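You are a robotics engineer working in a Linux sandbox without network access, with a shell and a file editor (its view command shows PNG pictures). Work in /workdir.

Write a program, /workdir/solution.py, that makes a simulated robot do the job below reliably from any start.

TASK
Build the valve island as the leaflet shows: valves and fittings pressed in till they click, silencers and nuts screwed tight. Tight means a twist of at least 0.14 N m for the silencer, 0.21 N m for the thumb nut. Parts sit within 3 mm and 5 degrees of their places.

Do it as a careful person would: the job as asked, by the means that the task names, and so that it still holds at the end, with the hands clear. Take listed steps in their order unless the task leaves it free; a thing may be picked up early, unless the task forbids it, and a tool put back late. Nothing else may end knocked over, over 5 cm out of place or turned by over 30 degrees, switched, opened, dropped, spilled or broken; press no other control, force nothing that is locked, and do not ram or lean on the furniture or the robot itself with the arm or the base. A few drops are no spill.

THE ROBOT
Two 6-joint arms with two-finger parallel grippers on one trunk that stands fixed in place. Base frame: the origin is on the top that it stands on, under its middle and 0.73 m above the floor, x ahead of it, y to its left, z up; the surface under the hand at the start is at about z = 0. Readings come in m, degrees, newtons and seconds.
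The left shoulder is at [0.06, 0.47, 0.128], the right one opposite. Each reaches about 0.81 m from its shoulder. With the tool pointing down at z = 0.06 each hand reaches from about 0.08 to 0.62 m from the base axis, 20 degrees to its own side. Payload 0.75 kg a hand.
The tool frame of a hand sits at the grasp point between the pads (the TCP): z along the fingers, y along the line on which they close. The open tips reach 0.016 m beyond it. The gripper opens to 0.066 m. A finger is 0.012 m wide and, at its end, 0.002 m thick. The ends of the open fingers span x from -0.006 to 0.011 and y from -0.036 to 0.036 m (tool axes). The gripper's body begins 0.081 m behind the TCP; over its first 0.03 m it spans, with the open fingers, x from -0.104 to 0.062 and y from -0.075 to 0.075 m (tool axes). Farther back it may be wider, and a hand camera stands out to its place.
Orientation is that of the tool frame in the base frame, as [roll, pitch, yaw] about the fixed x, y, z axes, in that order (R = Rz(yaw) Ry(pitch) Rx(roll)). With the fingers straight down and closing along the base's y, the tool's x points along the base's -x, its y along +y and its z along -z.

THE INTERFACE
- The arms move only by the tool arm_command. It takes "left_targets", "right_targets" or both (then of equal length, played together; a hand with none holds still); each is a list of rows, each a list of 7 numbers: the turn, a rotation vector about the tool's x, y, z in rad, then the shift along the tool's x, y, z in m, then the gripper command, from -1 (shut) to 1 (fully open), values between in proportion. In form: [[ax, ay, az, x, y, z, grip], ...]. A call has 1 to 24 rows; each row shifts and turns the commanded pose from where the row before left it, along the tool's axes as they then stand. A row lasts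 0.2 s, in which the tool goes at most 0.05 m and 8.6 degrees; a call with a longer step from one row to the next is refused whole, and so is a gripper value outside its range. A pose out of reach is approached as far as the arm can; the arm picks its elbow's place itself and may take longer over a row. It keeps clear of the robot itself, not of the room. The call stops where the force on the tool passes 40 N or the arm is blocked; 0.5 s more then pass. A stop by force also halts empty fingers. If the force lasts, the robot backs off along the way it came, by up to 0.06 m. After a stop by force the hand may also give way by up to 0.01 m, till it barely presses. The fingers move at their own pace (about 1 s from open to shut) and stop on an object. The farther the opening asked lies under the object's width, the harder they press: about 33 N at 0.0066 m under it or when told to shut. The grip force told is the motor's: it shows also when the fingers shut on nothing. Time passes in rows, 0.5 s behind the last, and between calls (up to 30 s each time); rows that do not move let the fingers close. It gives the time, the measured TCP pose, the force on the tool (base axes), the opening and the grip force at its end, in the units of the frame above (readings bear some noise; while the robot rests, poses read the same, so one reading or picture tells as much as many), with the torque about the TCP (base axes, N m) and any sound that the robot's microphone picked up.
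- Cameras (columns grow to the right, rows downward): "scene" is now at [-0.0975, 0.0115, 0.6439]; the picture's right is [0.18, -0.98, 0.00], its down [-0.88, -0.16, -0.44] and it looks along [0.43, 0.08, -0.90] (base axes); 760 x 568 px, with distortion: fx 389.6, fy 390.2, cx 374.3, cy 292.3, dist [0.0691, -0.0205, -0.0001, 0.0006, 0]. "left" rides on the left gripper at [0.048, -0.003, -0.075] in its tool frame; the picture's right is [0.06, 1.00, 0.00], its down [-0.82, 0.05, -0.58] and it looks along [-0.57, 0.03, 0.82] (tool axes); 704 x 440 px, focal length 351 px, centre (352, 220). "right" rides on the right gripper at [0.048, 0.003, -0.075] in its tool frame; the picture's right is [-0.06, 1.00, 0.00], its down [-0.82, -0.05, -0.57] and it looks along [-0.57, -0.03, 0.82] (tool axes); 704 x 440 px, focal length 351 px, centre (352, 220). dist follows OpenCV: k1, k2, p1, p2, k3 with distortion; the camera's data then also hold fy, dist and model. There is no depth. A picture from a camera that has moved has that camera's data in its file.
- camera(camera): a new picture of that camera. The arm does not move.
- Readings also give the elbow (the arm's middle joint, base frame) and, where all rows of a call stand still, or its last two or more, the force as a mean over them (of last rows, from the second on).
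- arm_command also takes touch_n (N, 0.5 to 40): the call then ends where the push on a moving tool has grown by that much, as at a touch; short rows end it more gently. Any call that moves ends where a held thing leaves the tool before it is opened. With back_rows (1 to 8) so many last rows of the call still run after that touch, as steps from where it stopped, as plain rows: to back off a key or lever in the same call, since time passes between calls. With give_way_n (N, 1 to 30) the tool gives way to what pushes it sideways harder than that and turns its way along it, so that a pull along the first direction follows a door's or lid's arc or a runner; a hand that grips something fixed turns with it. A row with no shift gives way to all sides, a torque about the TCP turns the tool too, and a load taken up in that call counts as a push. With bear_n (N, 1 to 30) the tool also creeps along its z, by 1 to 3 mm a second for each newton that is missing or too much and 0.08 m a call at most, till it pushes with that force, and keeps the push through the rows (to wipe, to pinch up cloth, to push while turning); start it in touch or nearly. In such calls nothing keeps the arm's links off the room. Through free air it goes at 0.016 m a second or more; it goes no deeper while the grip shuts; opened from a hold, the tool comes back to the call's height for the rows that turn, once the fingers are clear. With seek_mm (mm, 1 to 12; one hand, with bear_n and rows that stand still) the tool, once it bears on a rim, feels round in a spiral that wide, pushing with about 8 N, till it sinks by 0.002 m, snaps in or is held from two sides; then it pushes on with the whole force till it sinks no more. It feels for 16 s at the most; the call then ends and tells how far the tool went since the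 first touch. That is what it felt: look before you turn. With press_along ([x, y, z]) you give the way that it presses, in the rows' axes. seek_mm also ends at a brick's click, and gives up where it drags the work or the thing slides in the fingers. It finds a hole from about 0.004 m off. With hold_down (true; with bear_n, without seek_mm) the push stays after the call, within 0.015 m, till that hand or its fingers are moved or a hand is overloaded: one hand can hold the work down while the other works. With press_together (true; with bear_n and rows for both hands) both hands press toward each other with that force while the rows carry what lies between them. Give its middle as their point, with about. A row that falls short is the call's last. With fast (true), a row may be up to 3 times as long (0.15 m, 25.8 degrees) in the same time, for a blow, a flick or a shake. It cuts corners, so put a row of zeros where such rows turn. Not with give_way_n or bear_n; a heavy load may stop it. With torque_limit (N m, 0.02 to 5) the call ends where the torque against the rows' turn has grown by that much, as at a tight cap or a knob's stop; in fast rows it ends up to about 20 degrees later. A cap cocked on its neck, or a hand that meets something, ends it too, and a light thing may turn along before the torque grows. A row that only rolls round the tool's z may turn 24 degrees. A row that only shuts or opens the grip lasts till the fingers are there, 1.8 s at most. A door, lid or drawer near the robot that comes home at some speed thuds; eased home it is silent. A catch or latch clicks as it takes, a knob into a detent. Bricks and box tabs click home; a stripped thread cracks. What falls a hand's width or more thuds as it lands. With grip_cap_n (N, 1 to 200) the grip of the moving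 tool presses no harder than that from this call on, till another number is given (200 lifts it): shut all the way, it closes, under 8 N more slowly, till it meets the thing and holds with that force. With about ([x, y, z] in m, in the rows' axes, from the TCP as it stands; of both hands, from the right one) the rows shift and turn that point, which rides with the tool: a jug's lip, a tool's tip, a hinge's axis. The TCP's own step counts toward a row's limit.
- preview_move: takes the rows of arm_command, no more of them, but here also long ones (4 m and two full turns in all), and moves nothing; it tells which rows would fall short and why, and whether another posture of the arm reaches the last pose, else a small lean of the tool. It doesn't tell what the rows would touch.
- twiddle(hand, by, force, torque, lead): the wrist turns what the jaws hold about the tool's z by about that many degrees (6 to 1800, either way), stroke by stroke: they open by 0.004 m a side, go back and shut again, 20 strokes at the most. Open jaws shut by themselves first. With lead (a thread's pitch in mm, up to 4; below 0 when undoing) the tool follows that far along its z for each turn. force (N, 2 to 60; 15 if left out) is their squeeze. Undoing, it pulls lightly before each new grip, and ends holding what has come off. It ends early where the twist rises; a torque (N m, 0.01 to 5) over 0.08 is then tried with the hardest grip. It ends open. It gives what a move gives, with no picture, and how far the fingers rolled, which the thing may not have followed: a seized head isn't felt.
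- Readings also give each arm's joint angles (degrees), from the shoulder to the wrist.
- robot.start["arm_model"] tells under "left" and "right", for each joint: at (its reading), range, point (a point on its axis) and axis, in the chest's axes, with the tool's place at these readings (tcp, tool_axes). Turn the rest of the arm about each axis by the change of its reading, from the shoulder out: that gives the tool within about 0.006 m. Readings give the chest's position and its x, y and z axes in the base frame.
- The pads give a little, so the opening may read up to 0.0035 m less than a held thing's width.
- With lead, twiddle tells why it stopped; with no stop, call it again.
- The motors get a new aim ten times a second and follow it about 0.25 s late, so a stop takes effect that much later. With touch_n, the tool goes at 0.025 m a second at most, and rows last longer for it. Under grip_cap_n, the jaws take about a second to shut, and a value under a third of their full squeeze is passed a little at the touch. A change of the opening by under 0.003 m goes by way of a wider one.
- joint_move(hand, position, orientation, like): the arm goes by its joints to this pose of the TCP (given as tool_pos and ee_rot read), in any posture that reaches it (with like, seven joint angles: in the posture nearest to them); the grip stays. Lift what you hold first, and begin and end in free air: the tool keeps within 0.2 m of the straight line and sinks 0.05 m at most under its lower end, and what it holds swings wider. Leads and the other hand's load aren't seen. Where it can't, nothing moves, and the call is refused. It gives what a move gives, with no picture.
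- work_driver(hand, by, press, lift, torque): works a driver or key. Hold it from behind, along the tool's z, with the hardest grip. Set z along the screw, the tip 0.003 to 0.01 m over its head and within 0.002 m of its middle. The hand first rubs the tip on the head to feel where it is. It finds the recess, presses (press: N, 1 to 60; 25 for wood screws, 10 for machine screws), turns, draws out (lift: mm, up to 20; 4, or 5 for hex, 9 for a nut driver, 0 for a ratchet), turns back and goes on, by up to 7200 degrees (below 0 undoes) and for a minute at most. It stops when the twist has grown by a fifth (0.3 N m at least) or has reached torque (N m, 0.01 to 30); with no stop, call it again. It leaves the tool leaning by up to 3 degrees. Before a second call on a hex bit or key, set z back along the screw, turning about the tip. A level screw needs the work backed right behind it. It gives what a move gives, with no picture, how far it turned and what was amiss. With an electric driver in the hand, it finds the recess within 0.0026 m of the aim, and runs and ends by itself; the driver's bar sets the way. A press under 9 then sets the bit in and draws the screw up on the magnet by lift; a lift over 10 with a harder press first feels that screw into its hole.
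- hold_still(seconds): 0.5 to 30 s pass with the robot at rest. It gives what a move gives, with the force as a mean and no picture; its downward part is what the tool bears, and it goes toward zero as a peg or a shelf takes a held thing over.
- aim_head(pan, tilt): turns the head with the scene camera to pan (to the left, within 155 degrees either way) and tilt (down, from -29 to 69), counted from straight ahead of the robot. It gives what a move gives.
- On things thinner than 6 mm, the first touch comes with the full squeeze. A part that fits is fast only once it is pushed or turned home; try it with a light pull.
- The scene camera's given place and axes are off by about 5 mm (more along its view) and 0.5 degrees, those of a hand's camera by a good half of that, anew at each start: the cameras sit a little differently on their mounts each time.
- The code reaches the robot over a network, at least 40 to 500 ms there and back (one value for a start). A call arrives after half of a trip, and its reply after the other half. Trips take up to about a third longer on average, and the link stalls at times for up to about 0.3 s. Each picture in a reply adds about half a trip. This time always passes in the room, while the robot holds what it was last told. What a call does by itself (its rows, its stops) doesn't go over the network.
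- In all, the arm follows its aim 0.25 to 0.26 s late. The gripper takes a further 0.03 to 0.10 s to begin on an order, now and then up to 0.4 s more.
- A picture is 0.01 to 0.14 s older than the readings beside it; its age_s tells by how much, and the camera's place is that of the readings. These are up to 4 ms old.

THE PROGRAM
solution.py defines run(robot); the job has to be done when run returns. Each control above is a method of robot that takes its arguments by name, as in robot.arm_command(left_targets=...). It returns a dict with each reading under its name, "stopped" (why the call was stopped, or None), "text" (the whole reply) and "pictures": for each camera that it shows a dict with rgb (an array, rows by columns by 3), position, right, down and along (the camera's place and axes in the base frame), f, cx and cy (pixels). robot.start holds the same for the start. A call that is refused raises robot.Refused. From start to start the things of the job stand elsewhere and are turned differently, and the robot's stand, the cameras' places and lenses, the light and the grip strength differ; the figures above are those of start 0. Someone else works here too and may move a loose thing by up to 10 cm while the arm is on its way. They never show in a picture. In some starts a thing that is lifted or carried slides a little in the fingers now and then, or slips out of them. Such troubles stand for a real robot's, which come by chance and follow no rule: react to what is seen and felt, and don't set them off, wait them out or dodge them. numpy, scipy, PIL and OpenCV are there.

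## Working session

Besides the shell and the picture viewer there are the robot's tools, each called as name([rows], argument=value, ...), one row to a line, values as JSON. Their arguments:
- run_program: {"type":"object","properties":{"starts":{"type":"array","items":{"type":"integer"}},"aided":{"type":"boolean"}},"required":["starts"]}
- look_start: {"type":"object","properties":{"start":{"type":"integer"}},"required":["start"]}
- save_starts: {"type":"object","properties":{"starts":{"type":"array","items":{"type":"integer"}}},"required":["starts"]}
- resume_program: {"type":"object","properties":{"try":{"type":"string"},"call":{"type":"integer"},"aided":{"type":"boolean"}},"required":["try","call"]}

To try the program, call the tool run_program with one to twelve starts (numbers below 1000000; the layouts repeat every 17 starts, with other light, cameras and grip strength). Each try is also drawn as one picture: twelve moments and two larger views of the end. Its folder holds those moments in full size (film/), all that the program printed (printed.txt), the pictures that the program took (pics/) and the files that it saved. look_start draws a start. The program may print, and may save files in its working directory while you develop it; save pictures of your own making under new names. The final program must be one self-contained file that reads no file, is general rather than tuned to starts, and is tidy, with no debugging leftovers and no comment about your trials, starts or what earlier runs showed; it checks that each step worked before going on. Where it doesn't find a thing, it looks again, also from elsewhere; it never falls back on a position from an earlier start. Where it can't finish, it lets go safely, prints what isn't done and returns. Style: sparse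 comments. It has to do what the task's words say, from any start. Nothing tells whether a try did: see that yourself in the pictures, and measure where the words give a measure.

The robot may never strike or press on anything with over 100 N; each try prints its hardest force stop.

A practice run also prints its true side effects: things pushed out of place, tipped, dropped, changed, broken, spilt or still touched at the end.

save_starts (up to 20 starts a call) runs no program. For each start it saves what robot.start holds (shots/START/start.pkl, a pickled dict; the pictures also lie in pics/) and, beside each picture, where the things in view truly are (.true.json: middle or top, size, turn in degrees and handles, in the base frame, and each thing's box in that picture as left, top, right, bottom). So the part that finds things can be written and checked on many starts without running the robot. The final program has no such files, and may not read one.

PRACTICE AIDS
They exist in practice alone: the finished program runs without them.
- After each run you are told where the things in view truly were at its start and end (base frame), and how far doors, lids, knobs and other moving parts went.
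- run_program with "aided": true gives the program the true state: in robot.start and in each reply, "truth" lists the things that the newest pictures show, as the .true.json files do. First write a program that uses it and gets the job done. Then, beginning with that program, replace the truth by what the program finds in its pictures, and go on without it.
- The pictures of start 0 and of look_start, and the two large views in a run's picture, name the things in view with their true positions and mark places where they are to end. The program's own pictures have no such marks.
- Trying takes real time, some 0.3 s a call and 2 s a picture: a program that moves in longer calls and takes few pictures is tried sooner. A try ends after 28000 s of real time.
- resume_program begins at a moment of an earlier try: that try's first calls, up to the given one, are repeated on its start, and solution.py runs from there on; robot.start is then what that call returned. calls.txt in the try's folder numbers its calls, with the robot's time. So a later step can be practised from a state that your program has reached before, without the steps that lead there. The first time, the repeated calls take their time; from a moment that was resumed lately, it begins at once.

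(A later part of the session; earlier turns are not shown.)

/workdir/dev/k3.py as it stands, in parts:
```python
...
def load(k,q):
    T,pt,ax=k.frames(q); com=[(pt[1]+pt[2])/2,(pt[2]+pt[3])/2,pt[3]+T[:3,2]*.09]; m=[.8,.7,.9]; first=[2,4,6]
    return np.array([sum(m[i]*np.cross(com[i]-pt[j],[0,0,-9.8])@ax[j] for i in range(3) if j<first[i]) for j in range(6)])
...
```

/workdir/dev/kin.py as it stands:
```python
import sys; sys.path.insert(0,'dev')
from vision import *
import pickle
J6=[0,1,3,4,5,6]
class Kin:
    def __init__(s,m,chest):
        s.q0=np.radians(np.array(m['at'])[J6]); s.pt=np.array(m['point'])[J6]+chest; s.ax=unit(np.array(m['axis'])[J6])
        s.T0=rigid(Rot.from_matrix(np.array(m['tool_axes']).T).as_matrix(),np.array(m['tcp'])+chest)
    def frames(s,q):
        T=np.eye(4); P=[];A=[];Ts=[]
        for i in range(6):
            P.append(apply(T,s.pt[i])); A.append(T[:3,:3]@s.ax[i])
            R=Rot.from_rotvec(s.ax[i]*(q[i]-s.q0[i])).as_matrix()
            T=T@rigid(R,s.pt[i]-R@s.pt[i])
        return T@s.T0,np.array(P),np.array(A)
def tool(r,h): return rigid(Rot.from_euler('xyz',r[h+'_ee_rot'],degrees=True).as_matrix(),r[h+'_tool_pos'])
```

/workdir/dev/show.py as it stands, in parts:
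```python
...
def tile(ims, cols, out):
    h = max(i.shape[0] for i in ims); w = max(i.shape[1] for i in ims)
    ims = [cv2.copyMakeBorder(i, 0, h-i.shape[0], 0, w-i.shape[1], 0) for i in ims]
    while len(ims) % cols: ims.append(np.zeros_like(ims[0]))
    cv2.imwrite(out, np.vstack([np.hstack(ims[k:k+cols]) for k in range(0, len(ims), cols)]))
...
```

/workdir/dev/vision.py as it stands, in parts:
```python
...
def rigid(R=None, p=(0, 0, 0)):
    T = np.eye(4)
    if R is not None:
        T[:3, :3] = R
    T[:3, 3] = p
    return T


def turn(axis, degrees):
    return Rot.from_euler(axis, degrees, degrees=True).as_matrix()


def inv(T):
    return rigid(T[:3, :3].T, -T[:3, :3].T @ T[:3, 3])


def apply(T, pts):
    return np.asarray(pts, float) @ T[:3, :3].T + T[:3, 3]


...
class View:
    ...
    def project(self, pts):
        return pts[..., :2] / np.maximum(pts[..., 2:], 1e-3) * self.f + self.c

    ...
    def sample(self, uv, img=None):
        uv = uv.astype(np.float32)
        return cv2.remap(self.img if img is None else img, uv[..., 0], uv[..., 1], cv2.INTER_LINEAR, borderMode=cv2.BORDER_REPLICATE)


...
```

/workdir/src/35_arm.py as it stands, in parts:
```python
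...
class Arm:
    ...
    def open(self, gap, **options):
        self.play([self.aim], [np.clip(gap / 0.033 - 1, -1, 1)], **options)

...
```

```bash
cd /workdir; cat src/30_chain.py src/35_arm.py; cat dev/models.py dev/show.py dev/base.py
```

```text
class Chain:
    """Waist, shoulder, elbow and a ball wrist; the left arm's rolls count the other way."""
    USED = [0, 1, 3, 4, 5, 6]

    def __init__(self, model, chest):
        pt = np.array(model['point'])[self.USED]
        self.sign = np.array([1, 0, 0, 1, 0, 1]) * (np.sign(model['axis'][0][2]) - 1) + 1
        self.base = pt[1] + chest
        self.upper, self.fore = np.linalg.norm(pt[2] - pt[1]), np.linalg.norm(pt[4] - pt[2])
        self.hand = np.linalg.norm(np.array(model['tcp']) - pt[4])
        q = self.angles(model['at'])
        up = pt[2] - pt[1]
        self.bend = np.arctan2(up[0] * np.cos(q[0]) + up[1] * np.sin(q[0]), up[2]) - q[1]
        self.low, self.high = np.radians(np.array(model['range'])[self.USED]).T

    def angles(self, reading):
        return np.radians(np.array(reading)[self.USED]) * self.sign

    def frames(self, q):
        def rz(a):
            return np.array([[np.cos(a), -np.sin(a), 0], [np.sin(a), np.cos(a), 0], [0, 0, 1]])

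        def ry(a):
            return np.array([[np.cos(a), 0, np.sin(a)], [0, 1, 0], [-np.sin(a), 0, np.cos(a)]])

        R1 = rz(q[0])
        elbow = self.base + R1 @ ry(q[1] + self.bend)[:, 2] * self.upper
        R3 = R1 @ ry(q[1] + q[2])
        wrist = elbow + R3[:, 2] * self.fore
        R4 = R3 @ rz(q[3])
        R = R4 @ ry(q[4]) @ rz(q[5])
        axes = np.array([R1[:, 2], R1[:, 1], R1[:, 1], R3[:, 2], R4[:, 1], R[:, 2]])
        return rigid(R, wrist + R[:, 2] * self.hand), np.array([self.base] * 2 + [elbow] + [wrist] * 3), axes

    def forward(self, q):
        return self.frames(q)[0]

    def jacobian(self, q):
        T, points, axes = self.frames(q)
        return np.vstack([axes.T, np.cross(axes, T[:3, 3] - points).T])

    def inverse(self, T):
        w = T[:3, 3] - T[:3, 2] * self.hand - self.base
        d = np.linalg.norm(w)
        c = (d * d - self.upper ** 2 - self.fore ** 2) / (2 * self.upper * self.fore)
        if abs(c) > 1:
            return None
        knee = np.arccos(c)
        lean = np.arctan2(np.hypot(w[0], w[1]), w[2]) - np.arctan2(self.fore * np.sin(knee), self.upper + self.fore * c)
        q = np.array([np.arctan2(w[1], w[0]), lean - self.bend, knee + self.bend, 0, 0, 0])
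        R = self.forward(q)[:3, :3].T @ T[:3, :3]
        q[3:] = np.arctan2(R[1, 2], R[0, 2]), np.arccos(np.clip(R[2, 2], -1, 1)), np.arctan2(R[2, 1], -R[2, 0])
        return q

    def refine(self, T, q):
        for _ in range(3):
            now = self.forward(q)
            miss = np.r_[rotvec(T[:3, :3] @ now[:3, :3].T), T[:3, 3] - now[:3, 3]]
            J = self.jacobian(q) * np.array([0.2] * 3 + [1] * 3)[:, None]
            q = q + np.linalg.solve(J.T @ J + 1e-6 * np.eye(6), J.T @ (miss * ([0.2] * 3 + [1] * 3)))
        return q


def pointing(p, yaw=0.0, pitch=0.0):
    """Tool pose with the fingers down; a positive pitch swings them away from the camera's side."""
    return rigid(turn('z', yaw) @ turn('y', 180 - pitch), p)


def moved(T, d):
    return rigid(T[:3, :3], T[:3, 3] + d)


class Arm:
    """Works in true poses: what the motors read, corrected by a learnt offset and sag of each joint."""
    STICK = np.radians([0.27, 0.55, 0.5, 0.13, 0.15, 0.22])

    def __init__(self, robot, side):
        self.robot, self.side = robot, side
        self.chain = Chain(robot.start['arm_model'][side], np.array(robot.start['chest position']))
        self.error = np.zeros(9)
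        self.grip = 1.0
        self.sounds = ''
        self.note(robot.start)
        self.aim = self.q.copy()
        self.mount = inv(self.chain.forward(self.q)) @ View(robot.start['pictures'][side]).read
        self.lens = self.mount

    def note(self, reply):
        self.reply = reply
        R = Rot.from_euler('xyz', reply[self.side + '_ee_rot'], degrees=True).as_matrix()
        self.q = self.chain.refine(rigid(R, reply[self.side + '_tool_pos']), self.chain.angles(reply[self.side + '_joint angles']))
        self.gap = reply[self.side + '_finger_gap']
        self.force = np.array(reply[self.side + '_wrist_force'])
        return reply

    def slack(self, q, error=None):
        e = self.error if error is None else error
        T, points, axes = self.chain.frames(q)
        load = np.cross(T[:3, 3] - points, [0, 0, -1]) * axes
        load = load.sum(1)
        return e[:6] + load * np.array([0, e[6], e[7], e[8], e[8], 0])

    def pose(self, error=None):
        return self.chain.forward(self.q + self.slack(self.q, error))

    def solve(self, T):
        q = self.chain.inverse(T)
        return None if q is None else q - self.slack(q - self.error[:6])

    def play(self, aims, grips=None, **options):
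        rows, T = [], self.chain.forward(self.aim)
        for i, q in enumerate(aims):
            T1 = self.chain.forward(q)
            rows.append([float(v) for v in untwist(inv(T) @ T1)] + [float(self.grip if grips is None else grips[i])])
            T = T1
        if grips is not None:
            self.grip = grips[-1]
        for i in range(0, len(rows), 24):
            self.note(self.robot.arm_command(**{self.side + '_targets': rows[i:i + 24]}, **options))
            if self.reply['stopped']:
                self.aim = self.q.copy()
                return False
        self.aim = np.array(aims[-1])
        return True

    def track(self, path, **options):
        """Follows joint angles, each aim led by the joint's friction."""
        lead, last, aims = self.aim - self.q, self.q, []
        driven = np.zeros(6, bool)
        for q in path:
            going = np.abs(q - last) > 2e-4
            lead = np.where(going, np.sign(q - last) * self.STICK, lead)
            last = np.where(going, q, last)
            driven |= going
            aims.append(last + lead)
        done = self.play(aims, **options)
        if done:
            self.aim = self.q + np.where(driven, lead, np.clip(self.aim - self.q, -self.STICK, self.STICK))
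        return done

    def settle(self, T, within=0.4 * MM, tries=6):
        for _ in range(tries):
            miss = untwist(inv(self.pose()) @ T)
            if np.linalg.norm(miss[3:] @ T[:2, :3].T) < within and np.linalg.norm(miss[3:]) < 3 * within and np.linalg.norm(miss[:3]) < 12 * within:
                return True
            self.track([self.solve(T)] * 2)
        return False

    def line(self, T, step=0.02, **options):
        T0 = self.pose()
        spin = rotvec(T0[:3, :3].T @ T[:3, :3])
        n = int(max(np.linalg.norm(T[:3, 3] - T0[:3, 3]) / step, np.linalg.norm(spin) / 0.08)) + 2
        s = np.arange(1, n + 1) / n
        s = (s + s * s * (3 - 2 * s)) / 2
        poses = [rigid(T0[:3, :3] @ Rot.from_rotvec(spin * a).as_matrix(), T0[:3, 3] + (T - T0)[:3, 3] * a) for a in s]
        return self.track([self.solve(P) for P in poses], **options)

    def swing(self, T, **options):
        q0, q1 = self.q, self.solve(T)
        dense = q0 + np.linspace(0, 1, 12)[:, None] * (q1 - q0)
        poses = [self.chain.forward(q) for q in dense]
        steps = np.array([untwist(inv(a) @ b) for a, b in zip(poses, poses[1:])])
        n = int(11 * max(np.linalg.norm(steps[:, :3], axis=1).max() / 0.1, np.linalg.norm(steps[:, 3:], axis=1).max() / 0.03)) + 2
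        s = np.arange(1, n + 1) / n
        s = (s + s * s * (3 - 2 * s)) / 2
        return self.track(list(q0 + s[:, None] * (q1 - q0)), **options)

    def open(self, gap, **options):
        self.play([self.aim], [np.clip(gap / 0.033 - 1, -1, 1)], **options)

    def look(self):
        view = View(self.robot.camera(camera=self.side)['pictures'][self.side])
        self.q = self.chain.refine(view.read @ inv(self.mount), self.q)
        return view
from vision import *
def man(q=(23,4.4,5.9,5.9,88,30,7.5,50,3.75,76,128,46)):
    H,r1,r2,r3,sx,sy,pr,ph,tr,top,hx,hy=q
    plate=np.vstack([lathe([(4,3),(4,H)],x,y,12) for x in(-hx,hx) for y in(-hy,hy)])
    sol=[('metal',plate)]
    for x in(-sx,sx): sol+=[('metal',lathe([(pr,H),(pr,ph)],x,sy,20)),('metal',lathe([(tr,ph),(tr,top-1),(tr-1,top)],x,sy,16))]
    holes=[(x,y,H,r) for x in(-48,-16,16,48) for y,r in((30,r1),(0,r2),(-36,r2))]+[(x,-26,H,r3) for x in(-112,112)]
    return Shape(sol,holes,3*MM)
def valve(q=(9,36,-6,10.7,29.7,10.2,4.9,3.4,-12,18,-29.5)):
    z1,z2,yc,w,l,wc,r1,r2,y1,y2,y0=q
    return Shape([('body',block(-w,w,-l,l,z1,z2)),('black',block(-wc,wc,y0,yc,z2,58.7)),('brass',lathe([(r1,0),(r1,z1)],0,y1,16)),('brass',lathe([(r2,0),(r2,z1)],0,y2,16))])
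def fitting(q=(4.9,9,7.4,25,26.5,6.5,2.8,6.3)):
    r0,z1,r1,z2,z3,r2,rh,r3=q
    return Shape([('brass',lathe([(r0,0),(r0,z1)])),('metal',lathe([(r1,z1),(r1,z2),(r3,z3)])),('blue',lathe([(r2,z3),(r2,31)]))],[(0,0,31,rh)])
def silencer(q=(4.5,9,12.8,19,12,45,9)):
    r0,z1,r1,z2,r2,z3,r3=q
    return Shape([('brass',lathe([(r0,0),(r0,z1)])),('black',lathe([(r1,z1),(r1,z2)])),('bronze',lathe([(r2,z2),(r2,z3),(r3,51)]))])
def nut(q=(8,15,13.8,4.5)):
    r0,z1,r1,rh=q
    return Shape([('brass',lathe([(r0,0),(r0,z1)])),('black',lathe([(r1,z1),(r1,27)]))],[(0,0,27,rh)])
def rail(q=(11,6,45,4,88,4.8)):
    w,t,rl,rw,hx,rh=q
    return Shape([('navy',np.vstack([lathe([(4,0),(4,t)],x,y,12) for x in(-96,96) for y in(4-w,w-4)])),('navy',block(-rl,rl,-rw,rw,t,29.8))],[(x,0,t,rh) for x in(-hx,hx)],2*MM)
from vision import *
def overlay(view, items, scale=3, pad=25, blocked=None, box=None, gamma=1.0):
    im = np.clip((view.rgb[..., ::-1]/255.)**gamma*255,0,255).astype(np.uint8)
    uvs = [outline(view, s, T, blocked)[1] for s, T in items]
    allp = np.vstack(uvs)
    if box is None:
        x0, y0 = np.maximum(allp.min(0) - pad, 0).astype(int); x1, y1 = (allp.max(0) + pad).astype(int)
    else: x0, y0, x1, y1 = box
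    big = cv2.resize(im[y0:y1, x0:x1], None, fx=scale, fy=scale, interpolation=cv2.INTER_CUBIC)
    for u, v in allp:
        cv2.circle(big, (int((u-x0+.5)*scale), int((v-y0+.5)*scale)), 1 if scale > 3 else 0, (255, 0, 255), -1)
    return big
def tile(ims, cols, out):
    h = max(i.shape[0] for i in ims); w = max(i.shape[1] for i in ims)
    ims = [cv2.copyMakeBorder(i, 0, h-i.shape[0], 0, w-i.shape[1], 0) for i in ims]
    while len(ims) % cols: ims.append(np.zeros_like(ims[0]))
    cv2.imwrite(out, np.vstack([np.hstack(ims[k:k+cols]) for k in range(0, len(ims), cols)]))
def darkmask(view):
    g = view.img.max(2); m = (g < 0.42*np.percentile(g, 80)).astype(np.uint8)
    m = cv2.morphologyEx(m, cv2.MORPH_OPEN, np.ones((9, 9)))
    n, lab, st, _ = cv2.connectedComponentsWithStats(m)
    m = np.isin(lab, [i for i in range(1, n) if st[i, 4] > 8000]).astype(np.uint8)
    return cv2.dilate(m, np.ones((9, 9)))
import numpy as np, time, pickle
from scipy.spatial.transform import Rotation as Rot

def pose(r, h):
    return np.array(r[h+'_tool_pos']), Rot.from_euler('xyz', r[h+'_ee_rot'], degrees=True).as_matrix()

def down(yaw=0, pitch=0, roll=0):
    return Rot.from_euler('z', yaw, degrees=True).as_matrix() @ Rot.from_euler('y', -pitch, degrees=True).as_matrix() @ Rot.from_euler('x', roll, degrees=True).as_matrix() @ np.diag([-1., 1, -1])

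def rows(p0, R0, p1, R1, g, step=0.03, ang=7):
    rv = Rot.from_matrix(R0.T @ R1).as_rotvec()
    n = int(max(1, np.ceil(np.linalg.norm(p1-p0)/step), np.ceil(np.degrees(np.linalg.norm(rv))/ang)))
    out = []; R = R0
    for i in range(n):
        out.append(list(rv/n) + list(R.T @ (p1-p0)/n) + [g])
        R = R @ Rot.from_rotvec(rv/n).as_matrix()
    return out

CAM = np.array([0.048, 0, -0.075]); ALONG = np.array([-0.57, 0, 0.82]); DOWN = np.array([-0.82, 0, -0.57])

class X:
    def __init__(s, robot):
        s.robot = robot; s.r = robot.start; s.log = []
        s.cmd = {h: pose(s.r, h) for h in ('left', 'right')}
        s.g = {'left': 1, 'right': 1}
    def go(s, h, p, R, g=None, **kw):
        p = np.array(p, float)
        if g is not None: s.g[h] = g
        rs = rows(*s.cmd[h], p, R, s.g[h])
        for i in range(0, len(rs), 24):
            s.r = s.robot.arm_command(**{h+'_targets': rs[i:i+24]}, **kw)
        s.cmd[h] = (p, R)
        pm, Rm = pose(s.r, h)
        print(h, 'err', np.round((pm-p)*1000, 1), np.round(np.degrees(Rot.from_matrix(Rm @ R.T).as_rotvec()), 1), s.r['stopped'], s.r['time'])
    def pic(s, h, tag=''):
        c = s.robot.camera(camera=h)
        s.log.append(dict(tag=tag, h=h, pic={k: v for k, v in c['pictures'][h].items()}, r={k: v for k, v in s.r.items() if k not in ('pictures',)}, truth=c.get('truth')))
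        return c
    def look(s, h, target, d, yaw, pitch, v=-0.3, roll=0, tag=''):
        R = down(yaw, pitch, roll)
        ray = ALONG + v*DOWN; ray /= np.linalg.norm(ray)
        s.go(h, np.array(target) - R @ (CAM + d*ray), R)
        return s.pic(h, tag)
    def save(s):
        pickle.dump(s.log, open('log.pkl', 'wb'))
```

```bash
cd /workdir; cat dev/f1.py dev/k3.py dev/p1.py dev/shapefit.py; tail -40 solution.py; ls runs/008_start1 runs/007_start1 shots/1 shots/1/pics; cat shots/1/pics/*scene*.true.json | head -80
```

```text
from kin import *
from show import *
np.set_printoptions(precision=2,suppress=True,linewidth=200)
from scipy.optimize import least_squares
def lines(v):
    g=v.img.mean(2); m=(g<0.42*np.percentile(g[:130],60)).astype(np.uint8)
    m=cv2.morphologyEx(m,cv2.MORPH_OPEN,np.ones((3,3)))
    n,lab,st,_=cv2.connectedComponentsWithStats(m); out={}
    for i in np.argsort(-st[1:,4])[:2]+1:
        c=max(cv2.findContours((lab==i).astype(np.uint8),cv2.RETR_EXTERNAL,cv2.CHAIN_APPROX_NONE)[0],key=len)[:,0]
        side=-1 if c[:,0].mean()<352 else 1
        k=np.argmin(c[:,1]+side*.8*c[:,0]); c=np.roll(c,-k,0)
        if c[20,1]<c[-20,1]: c=np.roll(c[::-1],1,0)
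        res=[]
        for seg in (c[4:24],c[42:150],c[-75:-10]):
            d=unit((seg[-1]-seg[0])*1.); nrm=np.array([-d[1],d[0]]); s=np.arange(-4,4.01,.1)
            p=v.sample(seg[:,None]+s[None,:,None]*nrm,g); gr=np.abs(np.diff(p,axis=1))**2
            pts=seg+((gr*(s[1:]-.05)).sum(1)/gr.sum(1))[:,None]*nrm
            l=cv2.fitLine(pts.astype(np.float32),cv2.DIST_HUBER,0,.01,.01).ravel()
            res.append(np.array([l[2:]+l[:2]*((pts[j]-l[2:])@l[:2]) for j in(0,-1)]))
        out[side]=res
    return out
obs=[];cams=[]
for st in(9,26,43):
    L=[l for l in pickle.load(open(f'runs/005_start{st}/log.pkl','rb')) if l['tag']=='finger']
    for h in('right','left'):
        F=[l for l in L if l['h']==h][:5]
        cams.append(inv(tool(F[0]['r'],h))@View(F[0]['pic']).read)
        for l in F:
            v=View(l['pic']); obs.append((len(cams)-1,l['r'][h+'_finger_gap'],v,lines(v)))
def res(x):
    A,B,I,O,A2=x[:15].reshape(5,3)*MM; out=[]
    for c,gap,v,ls in obs:
        T=inv(cams[c]@twist(x[15+6*c:21+6*c]*MM))
        for side,segs in ls.items():
            for (p,q),seg in zip(((A,B),(B,I),(A2,O)),segs):
                uv=v.project(apply(T,[(a+[0,gap/2,0])*[1,side,1] for a in(p,q)])); d=unit(uv[1]-uv[0])
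                out+=list((seg-uv[0])@[-d[1],d[0]])
    e=x[15:].reshape(-1,6)
    return np.r_[out,(e[:,:3]/4).ravel()*.3,(e[:,3:]/3).ravel()*.3,(x[[2,5]]-16)*3,(x[0]-x[3]-12)*.1,x[8]+20,x[11]+20,x[14]-16]
s=least_squares(res,np.r_[6,0,16,-6,0,16,-12,0,-20,14,15,-20,6,2,16,np.zeros(36)],loss='soft_l1',f_scale=.3)
print(s.x[:15].reshape(5,3)); print(s.x[15:].reshape(-1,6)); print(np.percentile(np.abs(s.fun),[50,90,99]))
print(res(s.x)[:60].reshape(-1,12))
from kin import *
exec(open('dev/armk.py').read())
from scipy.optimize import least_squares
np.set_printoptions(precision=2,suppress=True,linewidth=200)
s0=pickle.load(open('shots/9/start.pkl','rb'))
K={h:Chain(s0['arm_model'][h],np.array(s0['chest position'])) for h in('left','right')}
LOG,P=pickle.load(open('runs/006_start26/log.pkl','rb'))
L=[l for l in LOG if l['h']=='right' and l['qm'][0]>.9]
tau=np.array([K['right'].jacobian(l['qm']).T@np.r_[l['r']['right_torque'],l['r']['right_wrist_force']] for l in L]); dq=np.array([l['qm']-l['qc'] for l in L])
for j in range(6):
    c=np.polyfit(dq[:,j],tau[:,j],1); print(j,'kp,bias',c,'res',np.std(tau[:,j]-np.polyval(c,dq[:,j])).round(3),'max tau',np.abs(tau[:,j]).max().round(2))
R=pickle.load(open('dev/sweep.pkl','rb'))
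def load(k,q):
    T,pt,ax=k.frames(q); com=[(pt[1]+pt[2])/2,(pt[2]+pt[3])/2,pt[3]+T[:3,2]*.09]; m=[.8,.7,.9]; first=[2,4,6]
    return np.array([sum(m[i]*np.cross(com[i]-pt[j],[0,0,-9.8])@ax[j] for i in range(3) if j<first[i]) for j in range(6)])
for st in (9,26,43):
  for h in('right','left'):
    k=K[h]; D=[d for d in R if d['st']==st and d['h']==h and d['r'][h+'_joint angles'][3]>45]
    C=inv(tool(D[0]['r'],h))@D[0]['read']
    def res(x,full=False):
        W=rigid(turn('z',-90),[.336,.006,0.0035]); out=[];E=[]
        for d in D:
            Tr=d['read']@inv(C); q=k.inverse(Tr)
            Tt=k.forward(q+x[:6]+load(k,q)*np.r_[0,x[12:14],x[14],x[14],0])
            e=untwist(inv(d['T'])@inv(Tt@twist(x[6:12])@C)@W)
            out.append(np.linalg.cholesky(np.linalg.inv(np.linalg.inv(d['H'])+np.diag([.003]*3+[.0002]*3)**2)).T@e); E.append(e)
        if full: return np.array(E)
        return np.r_[np.ravel(out),x[:6]/.04,x[6:9]/.005,x[9:12]/.003,x[12:]/[.01,.02,.05]]
    s=least_squares(res,np.zeros(15),loss='soft_l1'); x=s.x
    print(st,h,len(D),'off',np.degrees(x[:6]),'cam',np.degrees(x[6:9]),x[9:12]*1e3,'sag deg/Nm',np.degrees(x[12:]),'rms',res(x,True).std(0)*[57,57,57,1e3,1e3,1e3])
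print(load(k,np.radians([60,20,80,0,80,0])))
from kin import *
from shapefit import *
from models import *
np.set_printoptions(precision=2,suppress=True,linewidth=200)
L=pickle.load(open('runs/004_start11/log.pkl','rb'))
ims=[]
for build,names,ids,W in((valve,'z1 z2 yc w l wc r1 r2 y1 y2 y0',range(8,14),rigid(turn('z',-157),[.422,-.06,0])),(fitting,'r0 z1 r1 z2 z3 r2 rh r3',[14],rigid(None,[.46,-.168,0])),(silencer,'r0 z1 r1 z2 r2 z3 r3',[15,16],rigid(None,[.451,-.353,0])),(nut,'r0 z1 r1 rh',[17,18],rigid(None,[.248,-.306,0]))):
    S=build(); D=[]
    for i in ids:
        v=View(L[i]['pic']); b=darkmask(v); info=np.diag([100.]*3+[1e3]*3)
        T,s,H=max((fit(v,S,T,(T,info),b) for T in search(v,S,inv(v.read)@W,50,b,(-3,0,3),(.92,.96,1,1.04,1.08))),key=lambda r:r[1])
        D.append([v,T,b,info]); print(round(s,2),end=' ')
    q=tune(build,build.__defaults__[0],D,names=names,steps=(.6,.3,.15))
    ims+=[overlay(d[0],[(build(q),d[1])],3,pad=6,blocked=d[2])[::-1,::-1] for d in D[:1]]
tile(ims,4,'v/a.png')
from show import *
def tune(build, q, data, steps=(1.0, 0.5, 0.25), names=None, rounds=2):
    """data: list of [view, T, blocked, prior]"""
    q = np.array(q, float)
    def score(q, keep=False):
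        S = build(q); tot = 0
        for d in data:
            pr = (d[1], d[3]) if len(d) > 3 else None
            T, s, H = fit(d[0], S, d[1], pr, d[2], reach=(3, 1.5) if keep else (1.5,))
            if keep: d[1] = T
            tot += s
        return tot/len(data)
    for st in steps:
        for _ in range(rounds):
            score(q, True); best = score(q)
            for i in range(len(q)):
                for sg in (1, -1):
                    moved = False
                    while True:
                        q2 = q.copy(); q2[i] += sg*st
                        try: s = score(q2)
                        except Exception: break
                        if s > best + 1e-4: best, q, moved = s, q2, True
                        else: break
                    if moved: break
        print(st, round(best, 4), dict(zip(names.split(), q.tolist())) if names else q, flush=True)
    return q
                return True
            self.track([self.solve(T)] * 2)
        return False

    def line(self, T, step=0.02, **options):
        T0 = self.pose()
        spin = rotvec(T0[:3, :3].T @ T[:3, :3])
        n = int(max(np.linalg.norm(T[:3, 3] - T0[:3, 3]) / step, np.linalg.norm(spin) / 0.08)) + 2
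        s = np.arange(1, n + 1) / n
        s = (s + s * s * (3 - 2 * s)) / 2
        poses = [rigid(T0[:3, :3] @ Rot.from_rotvec(spin * a).as_matrix(), T0[:3, 3] + (T - T0)[:3, 3] * a) for a in s]
        return self.track([self.solve(P) for P in poses], **options)

    def swing(self, T, **options):
        q0, q1 = self.q, self.solve(T)
        dense = q0 + np.linspace(0, 1, 12)[:, None] * (q1 - q0)
        poses = [self.chain.forward(q) for q in dense]
        steps = np.array([untwist(inv(a) @ b) for a, b in zip(poses, poses[1:])])
        n = int(11 * max(np.linalg.norm(steps[:, :3], axis=1).max() / 0.1, np.linalg.norm(steps[:, 3:], axis=1).max() / 0.03)) + 2
        s = np.arange(1, n + 1) / n
        s = (s + s * s * (3 - 2 * s)) / 2
        return self.track(list(q0 + s[:, None] * (q1 - q0)), **options)

    def open(self, gap, **options):
        self.play([self.aim], [np.clip(gap / 0.033 - 1, -1, 1)], **options)

    def look(self):
        view = View(self.robot.camera(camera=self.side)['pictures'][self.side])
        self.q = self.chain.refine(view.read @ inv(self.mount), self.q)
        return view
import pickle
def run(robot):
    L,R=Arm(robot,'left'),Arm(robot,'right'); LOG=[]
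    L.swing(pointing([.3,.5,.2])); rng=np.random.default_rng(0)
    for p in([.3,-.02,.14],[.33,-.3,.14]):
        R.swing(pointing(p,30)); q=R.aim.copy(); B=np.radians([.3,.6,-.6,.2,.2,.3]); seq=[]
        for a in list(np.arange(0,3.1,.5))+list(np.arange(2.5,-3.1,-.5))+[-3,-3,0,.25,.5,-1.5,-1.75,1,1.25,1.25,0,0]:
            R.play([q+a*B]*2); seq.append((a,R.q-q,R.force))
        LOG.append((B,seq))
    pickle.dump(LOG,open('log.pkl','wb'))
runs/007_start1:
calls.txt
film
film.png
log.pkl
out.txt
pics
printed.txt
solution.py

runs/008_start1:
calls.txt
film
film.png
log.pkl
pics
printed.txt
solution.py

shots/1:
pics
start.pkl

shots/1/pics:
000_left.json
000_left.png
000_left.true.json
000_right.json
000_right.png
000_right.true.json
000_scene.json
000_scene.png
000_scene.true.json
{"time_s": 0.0, "things": [{"name": "manifold", "centre": [0.386, -0.006, 0.038], "size": [0.264, 0.1, 0.076], "yaw": -131.0, "tilt": 0, "foot_top_z": [0.0, 0.076], "box": [373, 236, 465, 323]}, {"name": "clamp rail", "centre": [0.3, 0.409, 0.015], "size": [0.2, 0.022, 0.03], "yaw": 78.0, "tilt": 0, "foot_top_z": [0.0, 0.03], "box": [230, 267, 296, 296]}, {"name": "kick valve", "centre": [0.095, 0.267, 0.011], "size": [0.022, 0.06, 0.059], "yaw": 9.0, "tilt": 90, "foot_top_z": [0.0, 0.022], "box": [268, 347, 299, 377]}, {"name": "lift valve", "centre": [0.298, 0.233, 0.03], "size": [0.022, 0.06, 0.059], "yaw": 73.0, "tilt": 0, "foot_top_z": [0.0, 0.059], "box": [312, 270, 332, 300]}, {"name": "belt valve", "centre": [0.475, 0.217, 0.03], "size": [0.022, 0.06, 0.059], "yaw": -148.0, "tilt": 0, "foot_top_z": [0.0, 0.059], "box": [333, 229, 356, 248]}, {"name": "tube fitting", "centre": [0.212, -0.05, 0.016], "size": [0.015, 0.015, 0.031], "yaw": -45.0, "tilt": 0, "foot_top_z": [0.0, 0.031],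 "box": [423, 332, 430, 342]}, {"name": "tube fitting", "centre": [0.167, 0.025, 0.016], "size": [0.015, 0.015, 0.031], "yaw": 57.0, "tilt": 0, "foot_top_z": [0.0, 0.031], "box": [389, 344, 396, 354]}, {"name": "tube fitting", "centre": [0.34, -0.359, 0.016], "size": [0.015, 0.015, 0.031], "yaw": -56.0, "tilt": 0, "foot_top_z": [0.0, 0.031], "box": [553, 308, 565, 318]}, {"name": "tube fitting", "centre": [0.384, -0.414, 0.016], "size": [0.015, 0.015, 0.031], "yaw": -121.0, "tilt": 0, "foot_top_z": [0.0, 0.031], "box": [574, 296, 586, 306]}, {"name": "silencer", "centre": [0.331, -0.214, 0.026], "size": [0.026, 0.026, 0.051], "yaw": -11.0, "tilt": 0, "foot_top_z": [0.0, 0.051], "box": [490, 296, 506, 312]}, {"name": "silencer", "centre": [0.488, -0.262, 0.026], "size": [0.026, 0.026, 0.051], "yaw": -116.0, "tilt": 0, "foot_top_z": [0.0, 0.051], "box": [507, 250, 522, 267]}, {"name": "thumb nut", "centre": [0.477, -0.2, 0.014], "size": [0.028, 0.028, 0.027], "yaw": 4.0, "tilt": 0, "foot_top_z": [0.0, 0.027], "box": [484, 255, 495, 267]}, {"name": "thumb nut", "centre": [0.232, -0.222, 0.014], "size": [0.028, 0.028, 0.027], "yaw": 6.0, "tilt": 0, "foot_top_z": [0.0, 0.027], "box": [495, 336, 510, 349]}, {"name": "fittings rack", "centre": [0.39, -0.24, 0.01], "size": [0.176, 0.088, 0.02], "yaw": -90.0, "tilt": 0, "foot_top_z": [0.0, 0.02], "box": [469, 270, 545, 312]}, {"name": "leaflet", "centre": [0.629, 0.068, 0.133], "size": [0.42, 0.193, 0.265], "yaw": -89.0, "tilt": 0, "foot_top_z": [0.0, 0.265], "box": [331, 111, 499, 247]}, {"name": "valve rack", "centre": [0.39, 0.33, 0.01], "size": [0.2, 0.076, 0.02], "yaw": -90.0, "tilt": 0, "foot_top_z": [0.0, 0.02], "box": [261, 242, 337, 275]}]}
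```

View /workdir/start0/pics/000_scene.png

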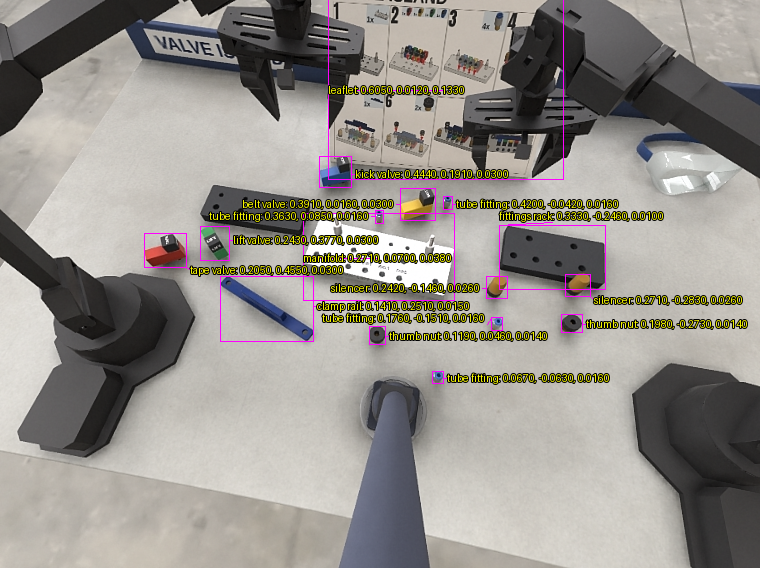

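```bash
cd /workdir; cat dev/kin.py; cat > dev/lay.py <<'E'
import json,glob,numpy as np
def things(s):
    out=[]
    for f in sorted(glob.glob(f'/workdir/shots/{s%17}/pics/*.true.json')):
        for t in json.load(open(f))['things']:
            if not any(o['name']==t['name'] and o['centre']==t['centre'] for o in out): out.append(t)
    return out
if __name__=='__main__':
  import cv2
  ims=[]
  for s in range(17):
    im=np.full((330,480,3),255,np.uint8)
    P=lambda x,y:(int(240-y*400),int(300-x*400))
    for t in things(s):
        c=t['centre'];sz=t['size'];a=np.radians(t['yaw']);R=np.array([[np.cos(a),-np.sin(a)],[np.sin(a),np.cos(a)]])
        col={'kick valve':(255,0,0),'lift valve':(0,160,0),'belt valve':(0,200,230),'tape valve':(0,0,255),'tube fitting':(255,180,0),'silencer':(0,100,200),'thumb nut':(0,0,0),'clamp rail':(120,0,0)}.get(t['name'],(150,150,150))
        pts=[P(*(np.array(c[:2])+R@[i*sz[0]/2,j*sz[1]/2])) for i,j in((1,1),(1,-1),(-1,-1),(-1,1))]
        if col==(150,150,150): cv2.polylines(im,[np.array(pts)],True,col)
        else: cv2.fillPoly(im,[np.array(pts)],col)
        if t['name']=='manifold':
            for x in(-.088,.088): cv2.circle(im,P(*(np.array(c[:2])+R@[x,.03])),2,(0,0,0),-1)
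    for y in(.47,-.47): cv2.circle(im,P(.06,y),228,(200,200,255)); cv2.circle(im,P(.06,y),35,(0,0,0))
    cv2.circle(im,P(0,0),20,(0,0,0)); cv2.putText(im,str(s),(5,25),0,.8,(0,0,0),2); cv2.rectangle(im,(0,0),(479,329),(0,0,0))
    ims.append(im)
  ims+=[im*0]*3
  cv2.imwrite('v/lay.png',np.vstack([np.hstack(ims[i:i+4]) for i in range(0,20,4)]))
E
python dev/lay.py; python - <<'E'
import sys; sys.path.insert(0,'dev')
from vision import *; from lay import things; import pickle
ims=[]
for s in range(17):
    st=pickle.load(open(f'shots/{s}/start.pkl','rb')); v=View(st['pictures']['scene'])
    t=[t for t in things(s) if t['name']=='leaflet'][0]
    W=rigid(turn('z',t['yaw']),[*t['centre'][:2],0])
    u,w=np.meshgrid(np.linspace(-.22,.22,440),np.linspace(.3,0,300))
    P=apply(inv(v.read)@W,np.stack([u,-.096+w*np.sin(np.radians(28)),w*np.cos(np.radians(28))],-1))
    ims.append(v.sample(v.project(P),v.rgb)[20:190,60:330,::-1])
ims+=[ims[0]*0]*3
cv2.imwrite('v/a.png',np.vstack([np.hstack(ims[i:i+5]) for i in range(0,20,5)]))
E
```

```text
import sys; sys.path.insert(0,'dev')
from vision import *
import pickle
J6=[0,1,3,4,5,6]
class Kin:
    def __init__(s,m,chest):
        s.q0=np.radians(np.array(m['at'])[J6]); s.pt=np.array(m['point'])[J6]+chest; s.ax=unit(np.array(m['axis'])[J6])
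        s.T0=rigid(Rot.from_matrix(np.array(m['tool_axes']).T).as_matrix(),np.array(m['tcp'])+chest)
    def frames(s,q):
        T=np.eye(4); P=[];A=[];Ts=[]
        for i in range(6):
            P.append(apply(T,s.pt[i])); A.append(T[:3,:3]@s.ax[i])
            R=Rot.from_rotvec(s.ax[i]*(q[i]-s.q0[i])).as_matrix()
            T=T@rigid(R,s.pt[i]-R@s.pt[i])
        return T@s.T0,np.array(P),np.array(A)
def tool(r,h): return rigid(Rot.from_euler('xyz',r[h+'_ee_rot'],degrees=True).as_matrix(),r[h+'_tool_pos'])Traceback (most recent call last):
  File "<stdin>", line 6, in <module>
IndexError: list index out of range
```

View /workdir/v/lay.png

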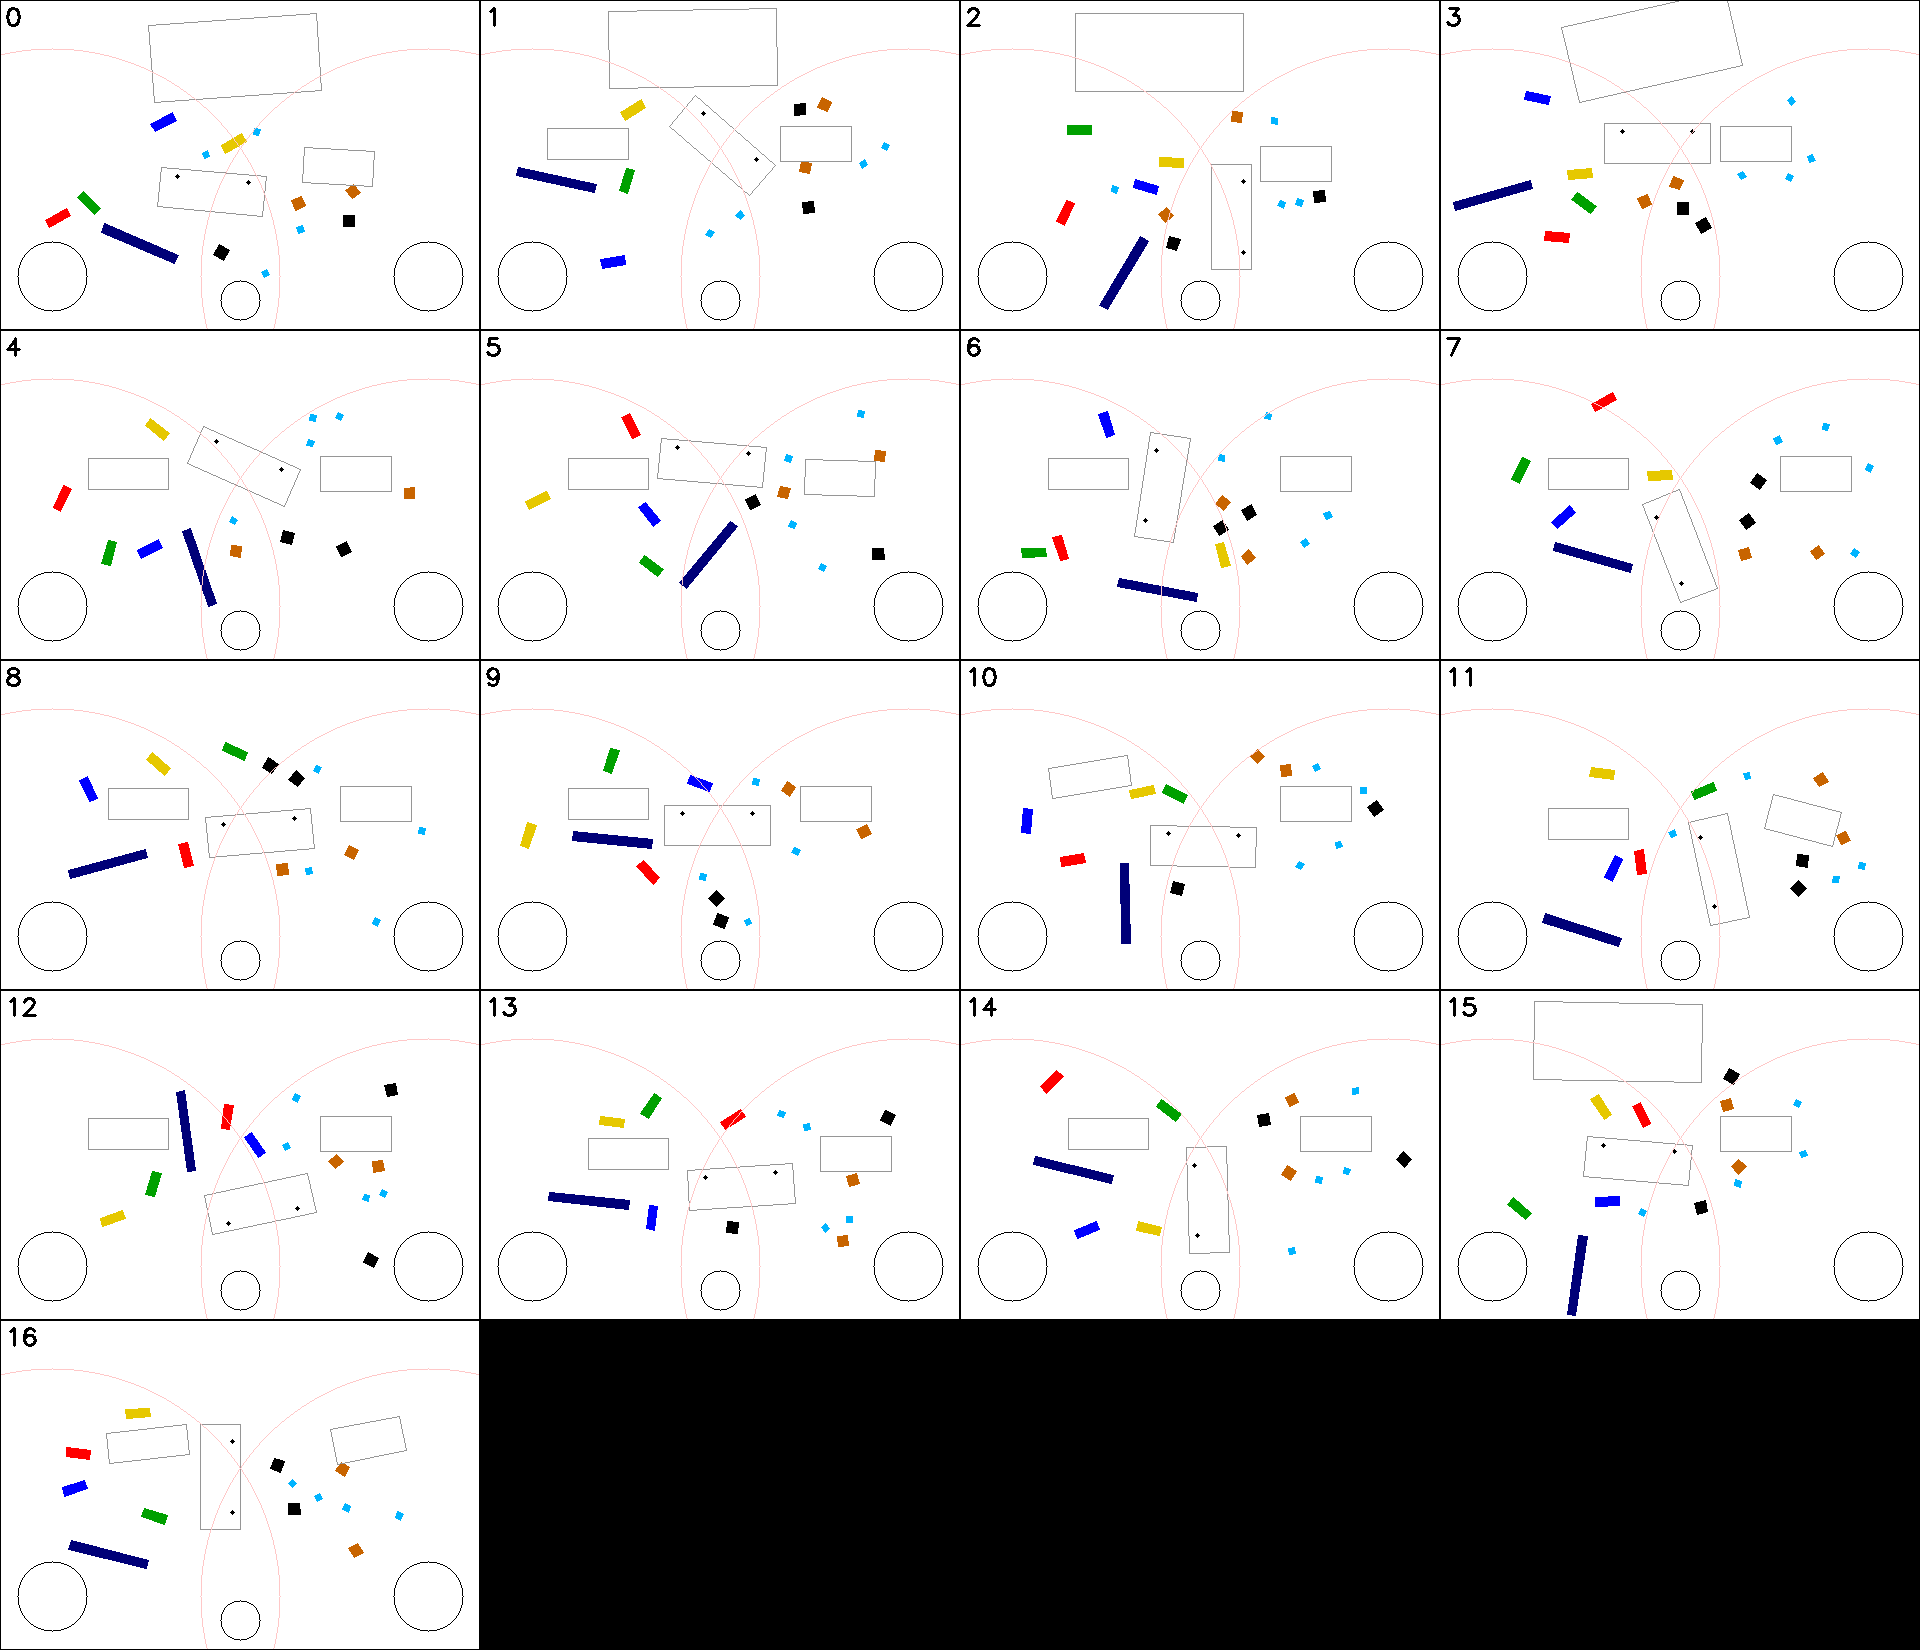

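View /workdir/v/a.png

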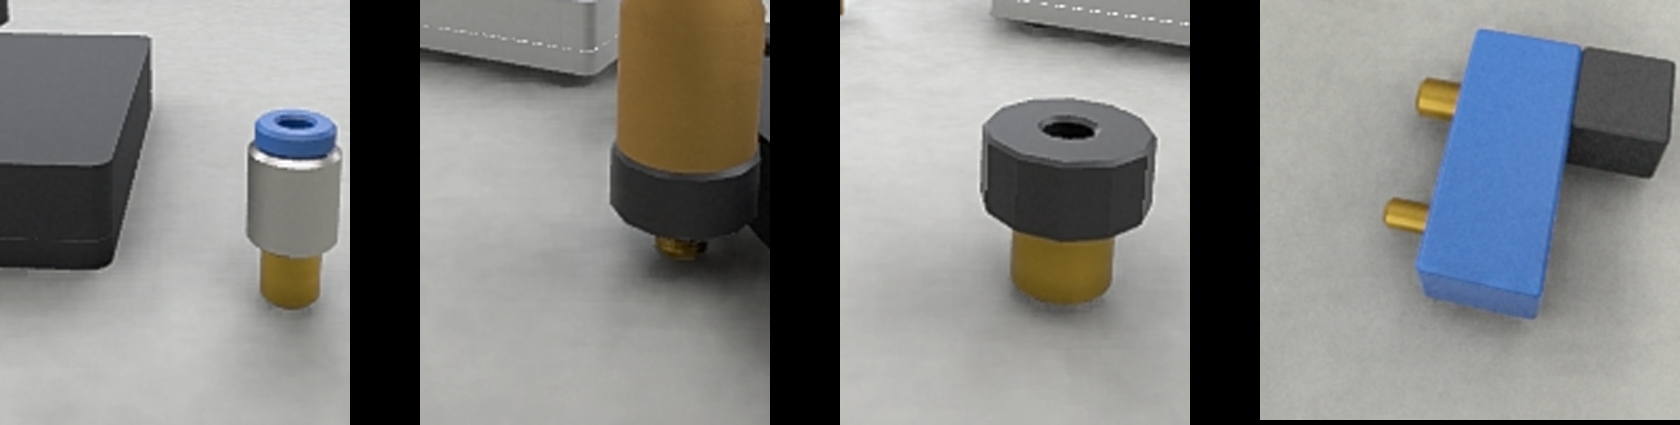

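```bash
cd /workdir; python - <<'E'
import sys; sys.path.insert(0,'dev')
from show import *; import pickle
L=pickle.load(open('runs/007_start1/log.pkl','rb'))
ims=[cv2.resize(L[i]['pic']['rgb'][::-1,::-1,::-1],None,fx=.8,fy=.8) for i in (7,8,9,10)]
F=[l for l in pickle.load(open('runs/005_start9/log.pkl','rb')) if l['tag']=='finger' and l['h']=='right']
print([l['r']['right_finger_gap'] for l in F])
ims+=[cv2.resize((255*(F[i]['pic']['rgb'][...,::-1]/255.)**.6).astype(np.uint8),None,fx=.8,fy=.8) for i in (0,3)]
tile(ims,2,'v/a.png')
E
```

```text
[0.0661, 0.05, 0.0329, 0.0211, 0.013, 0.0]
```

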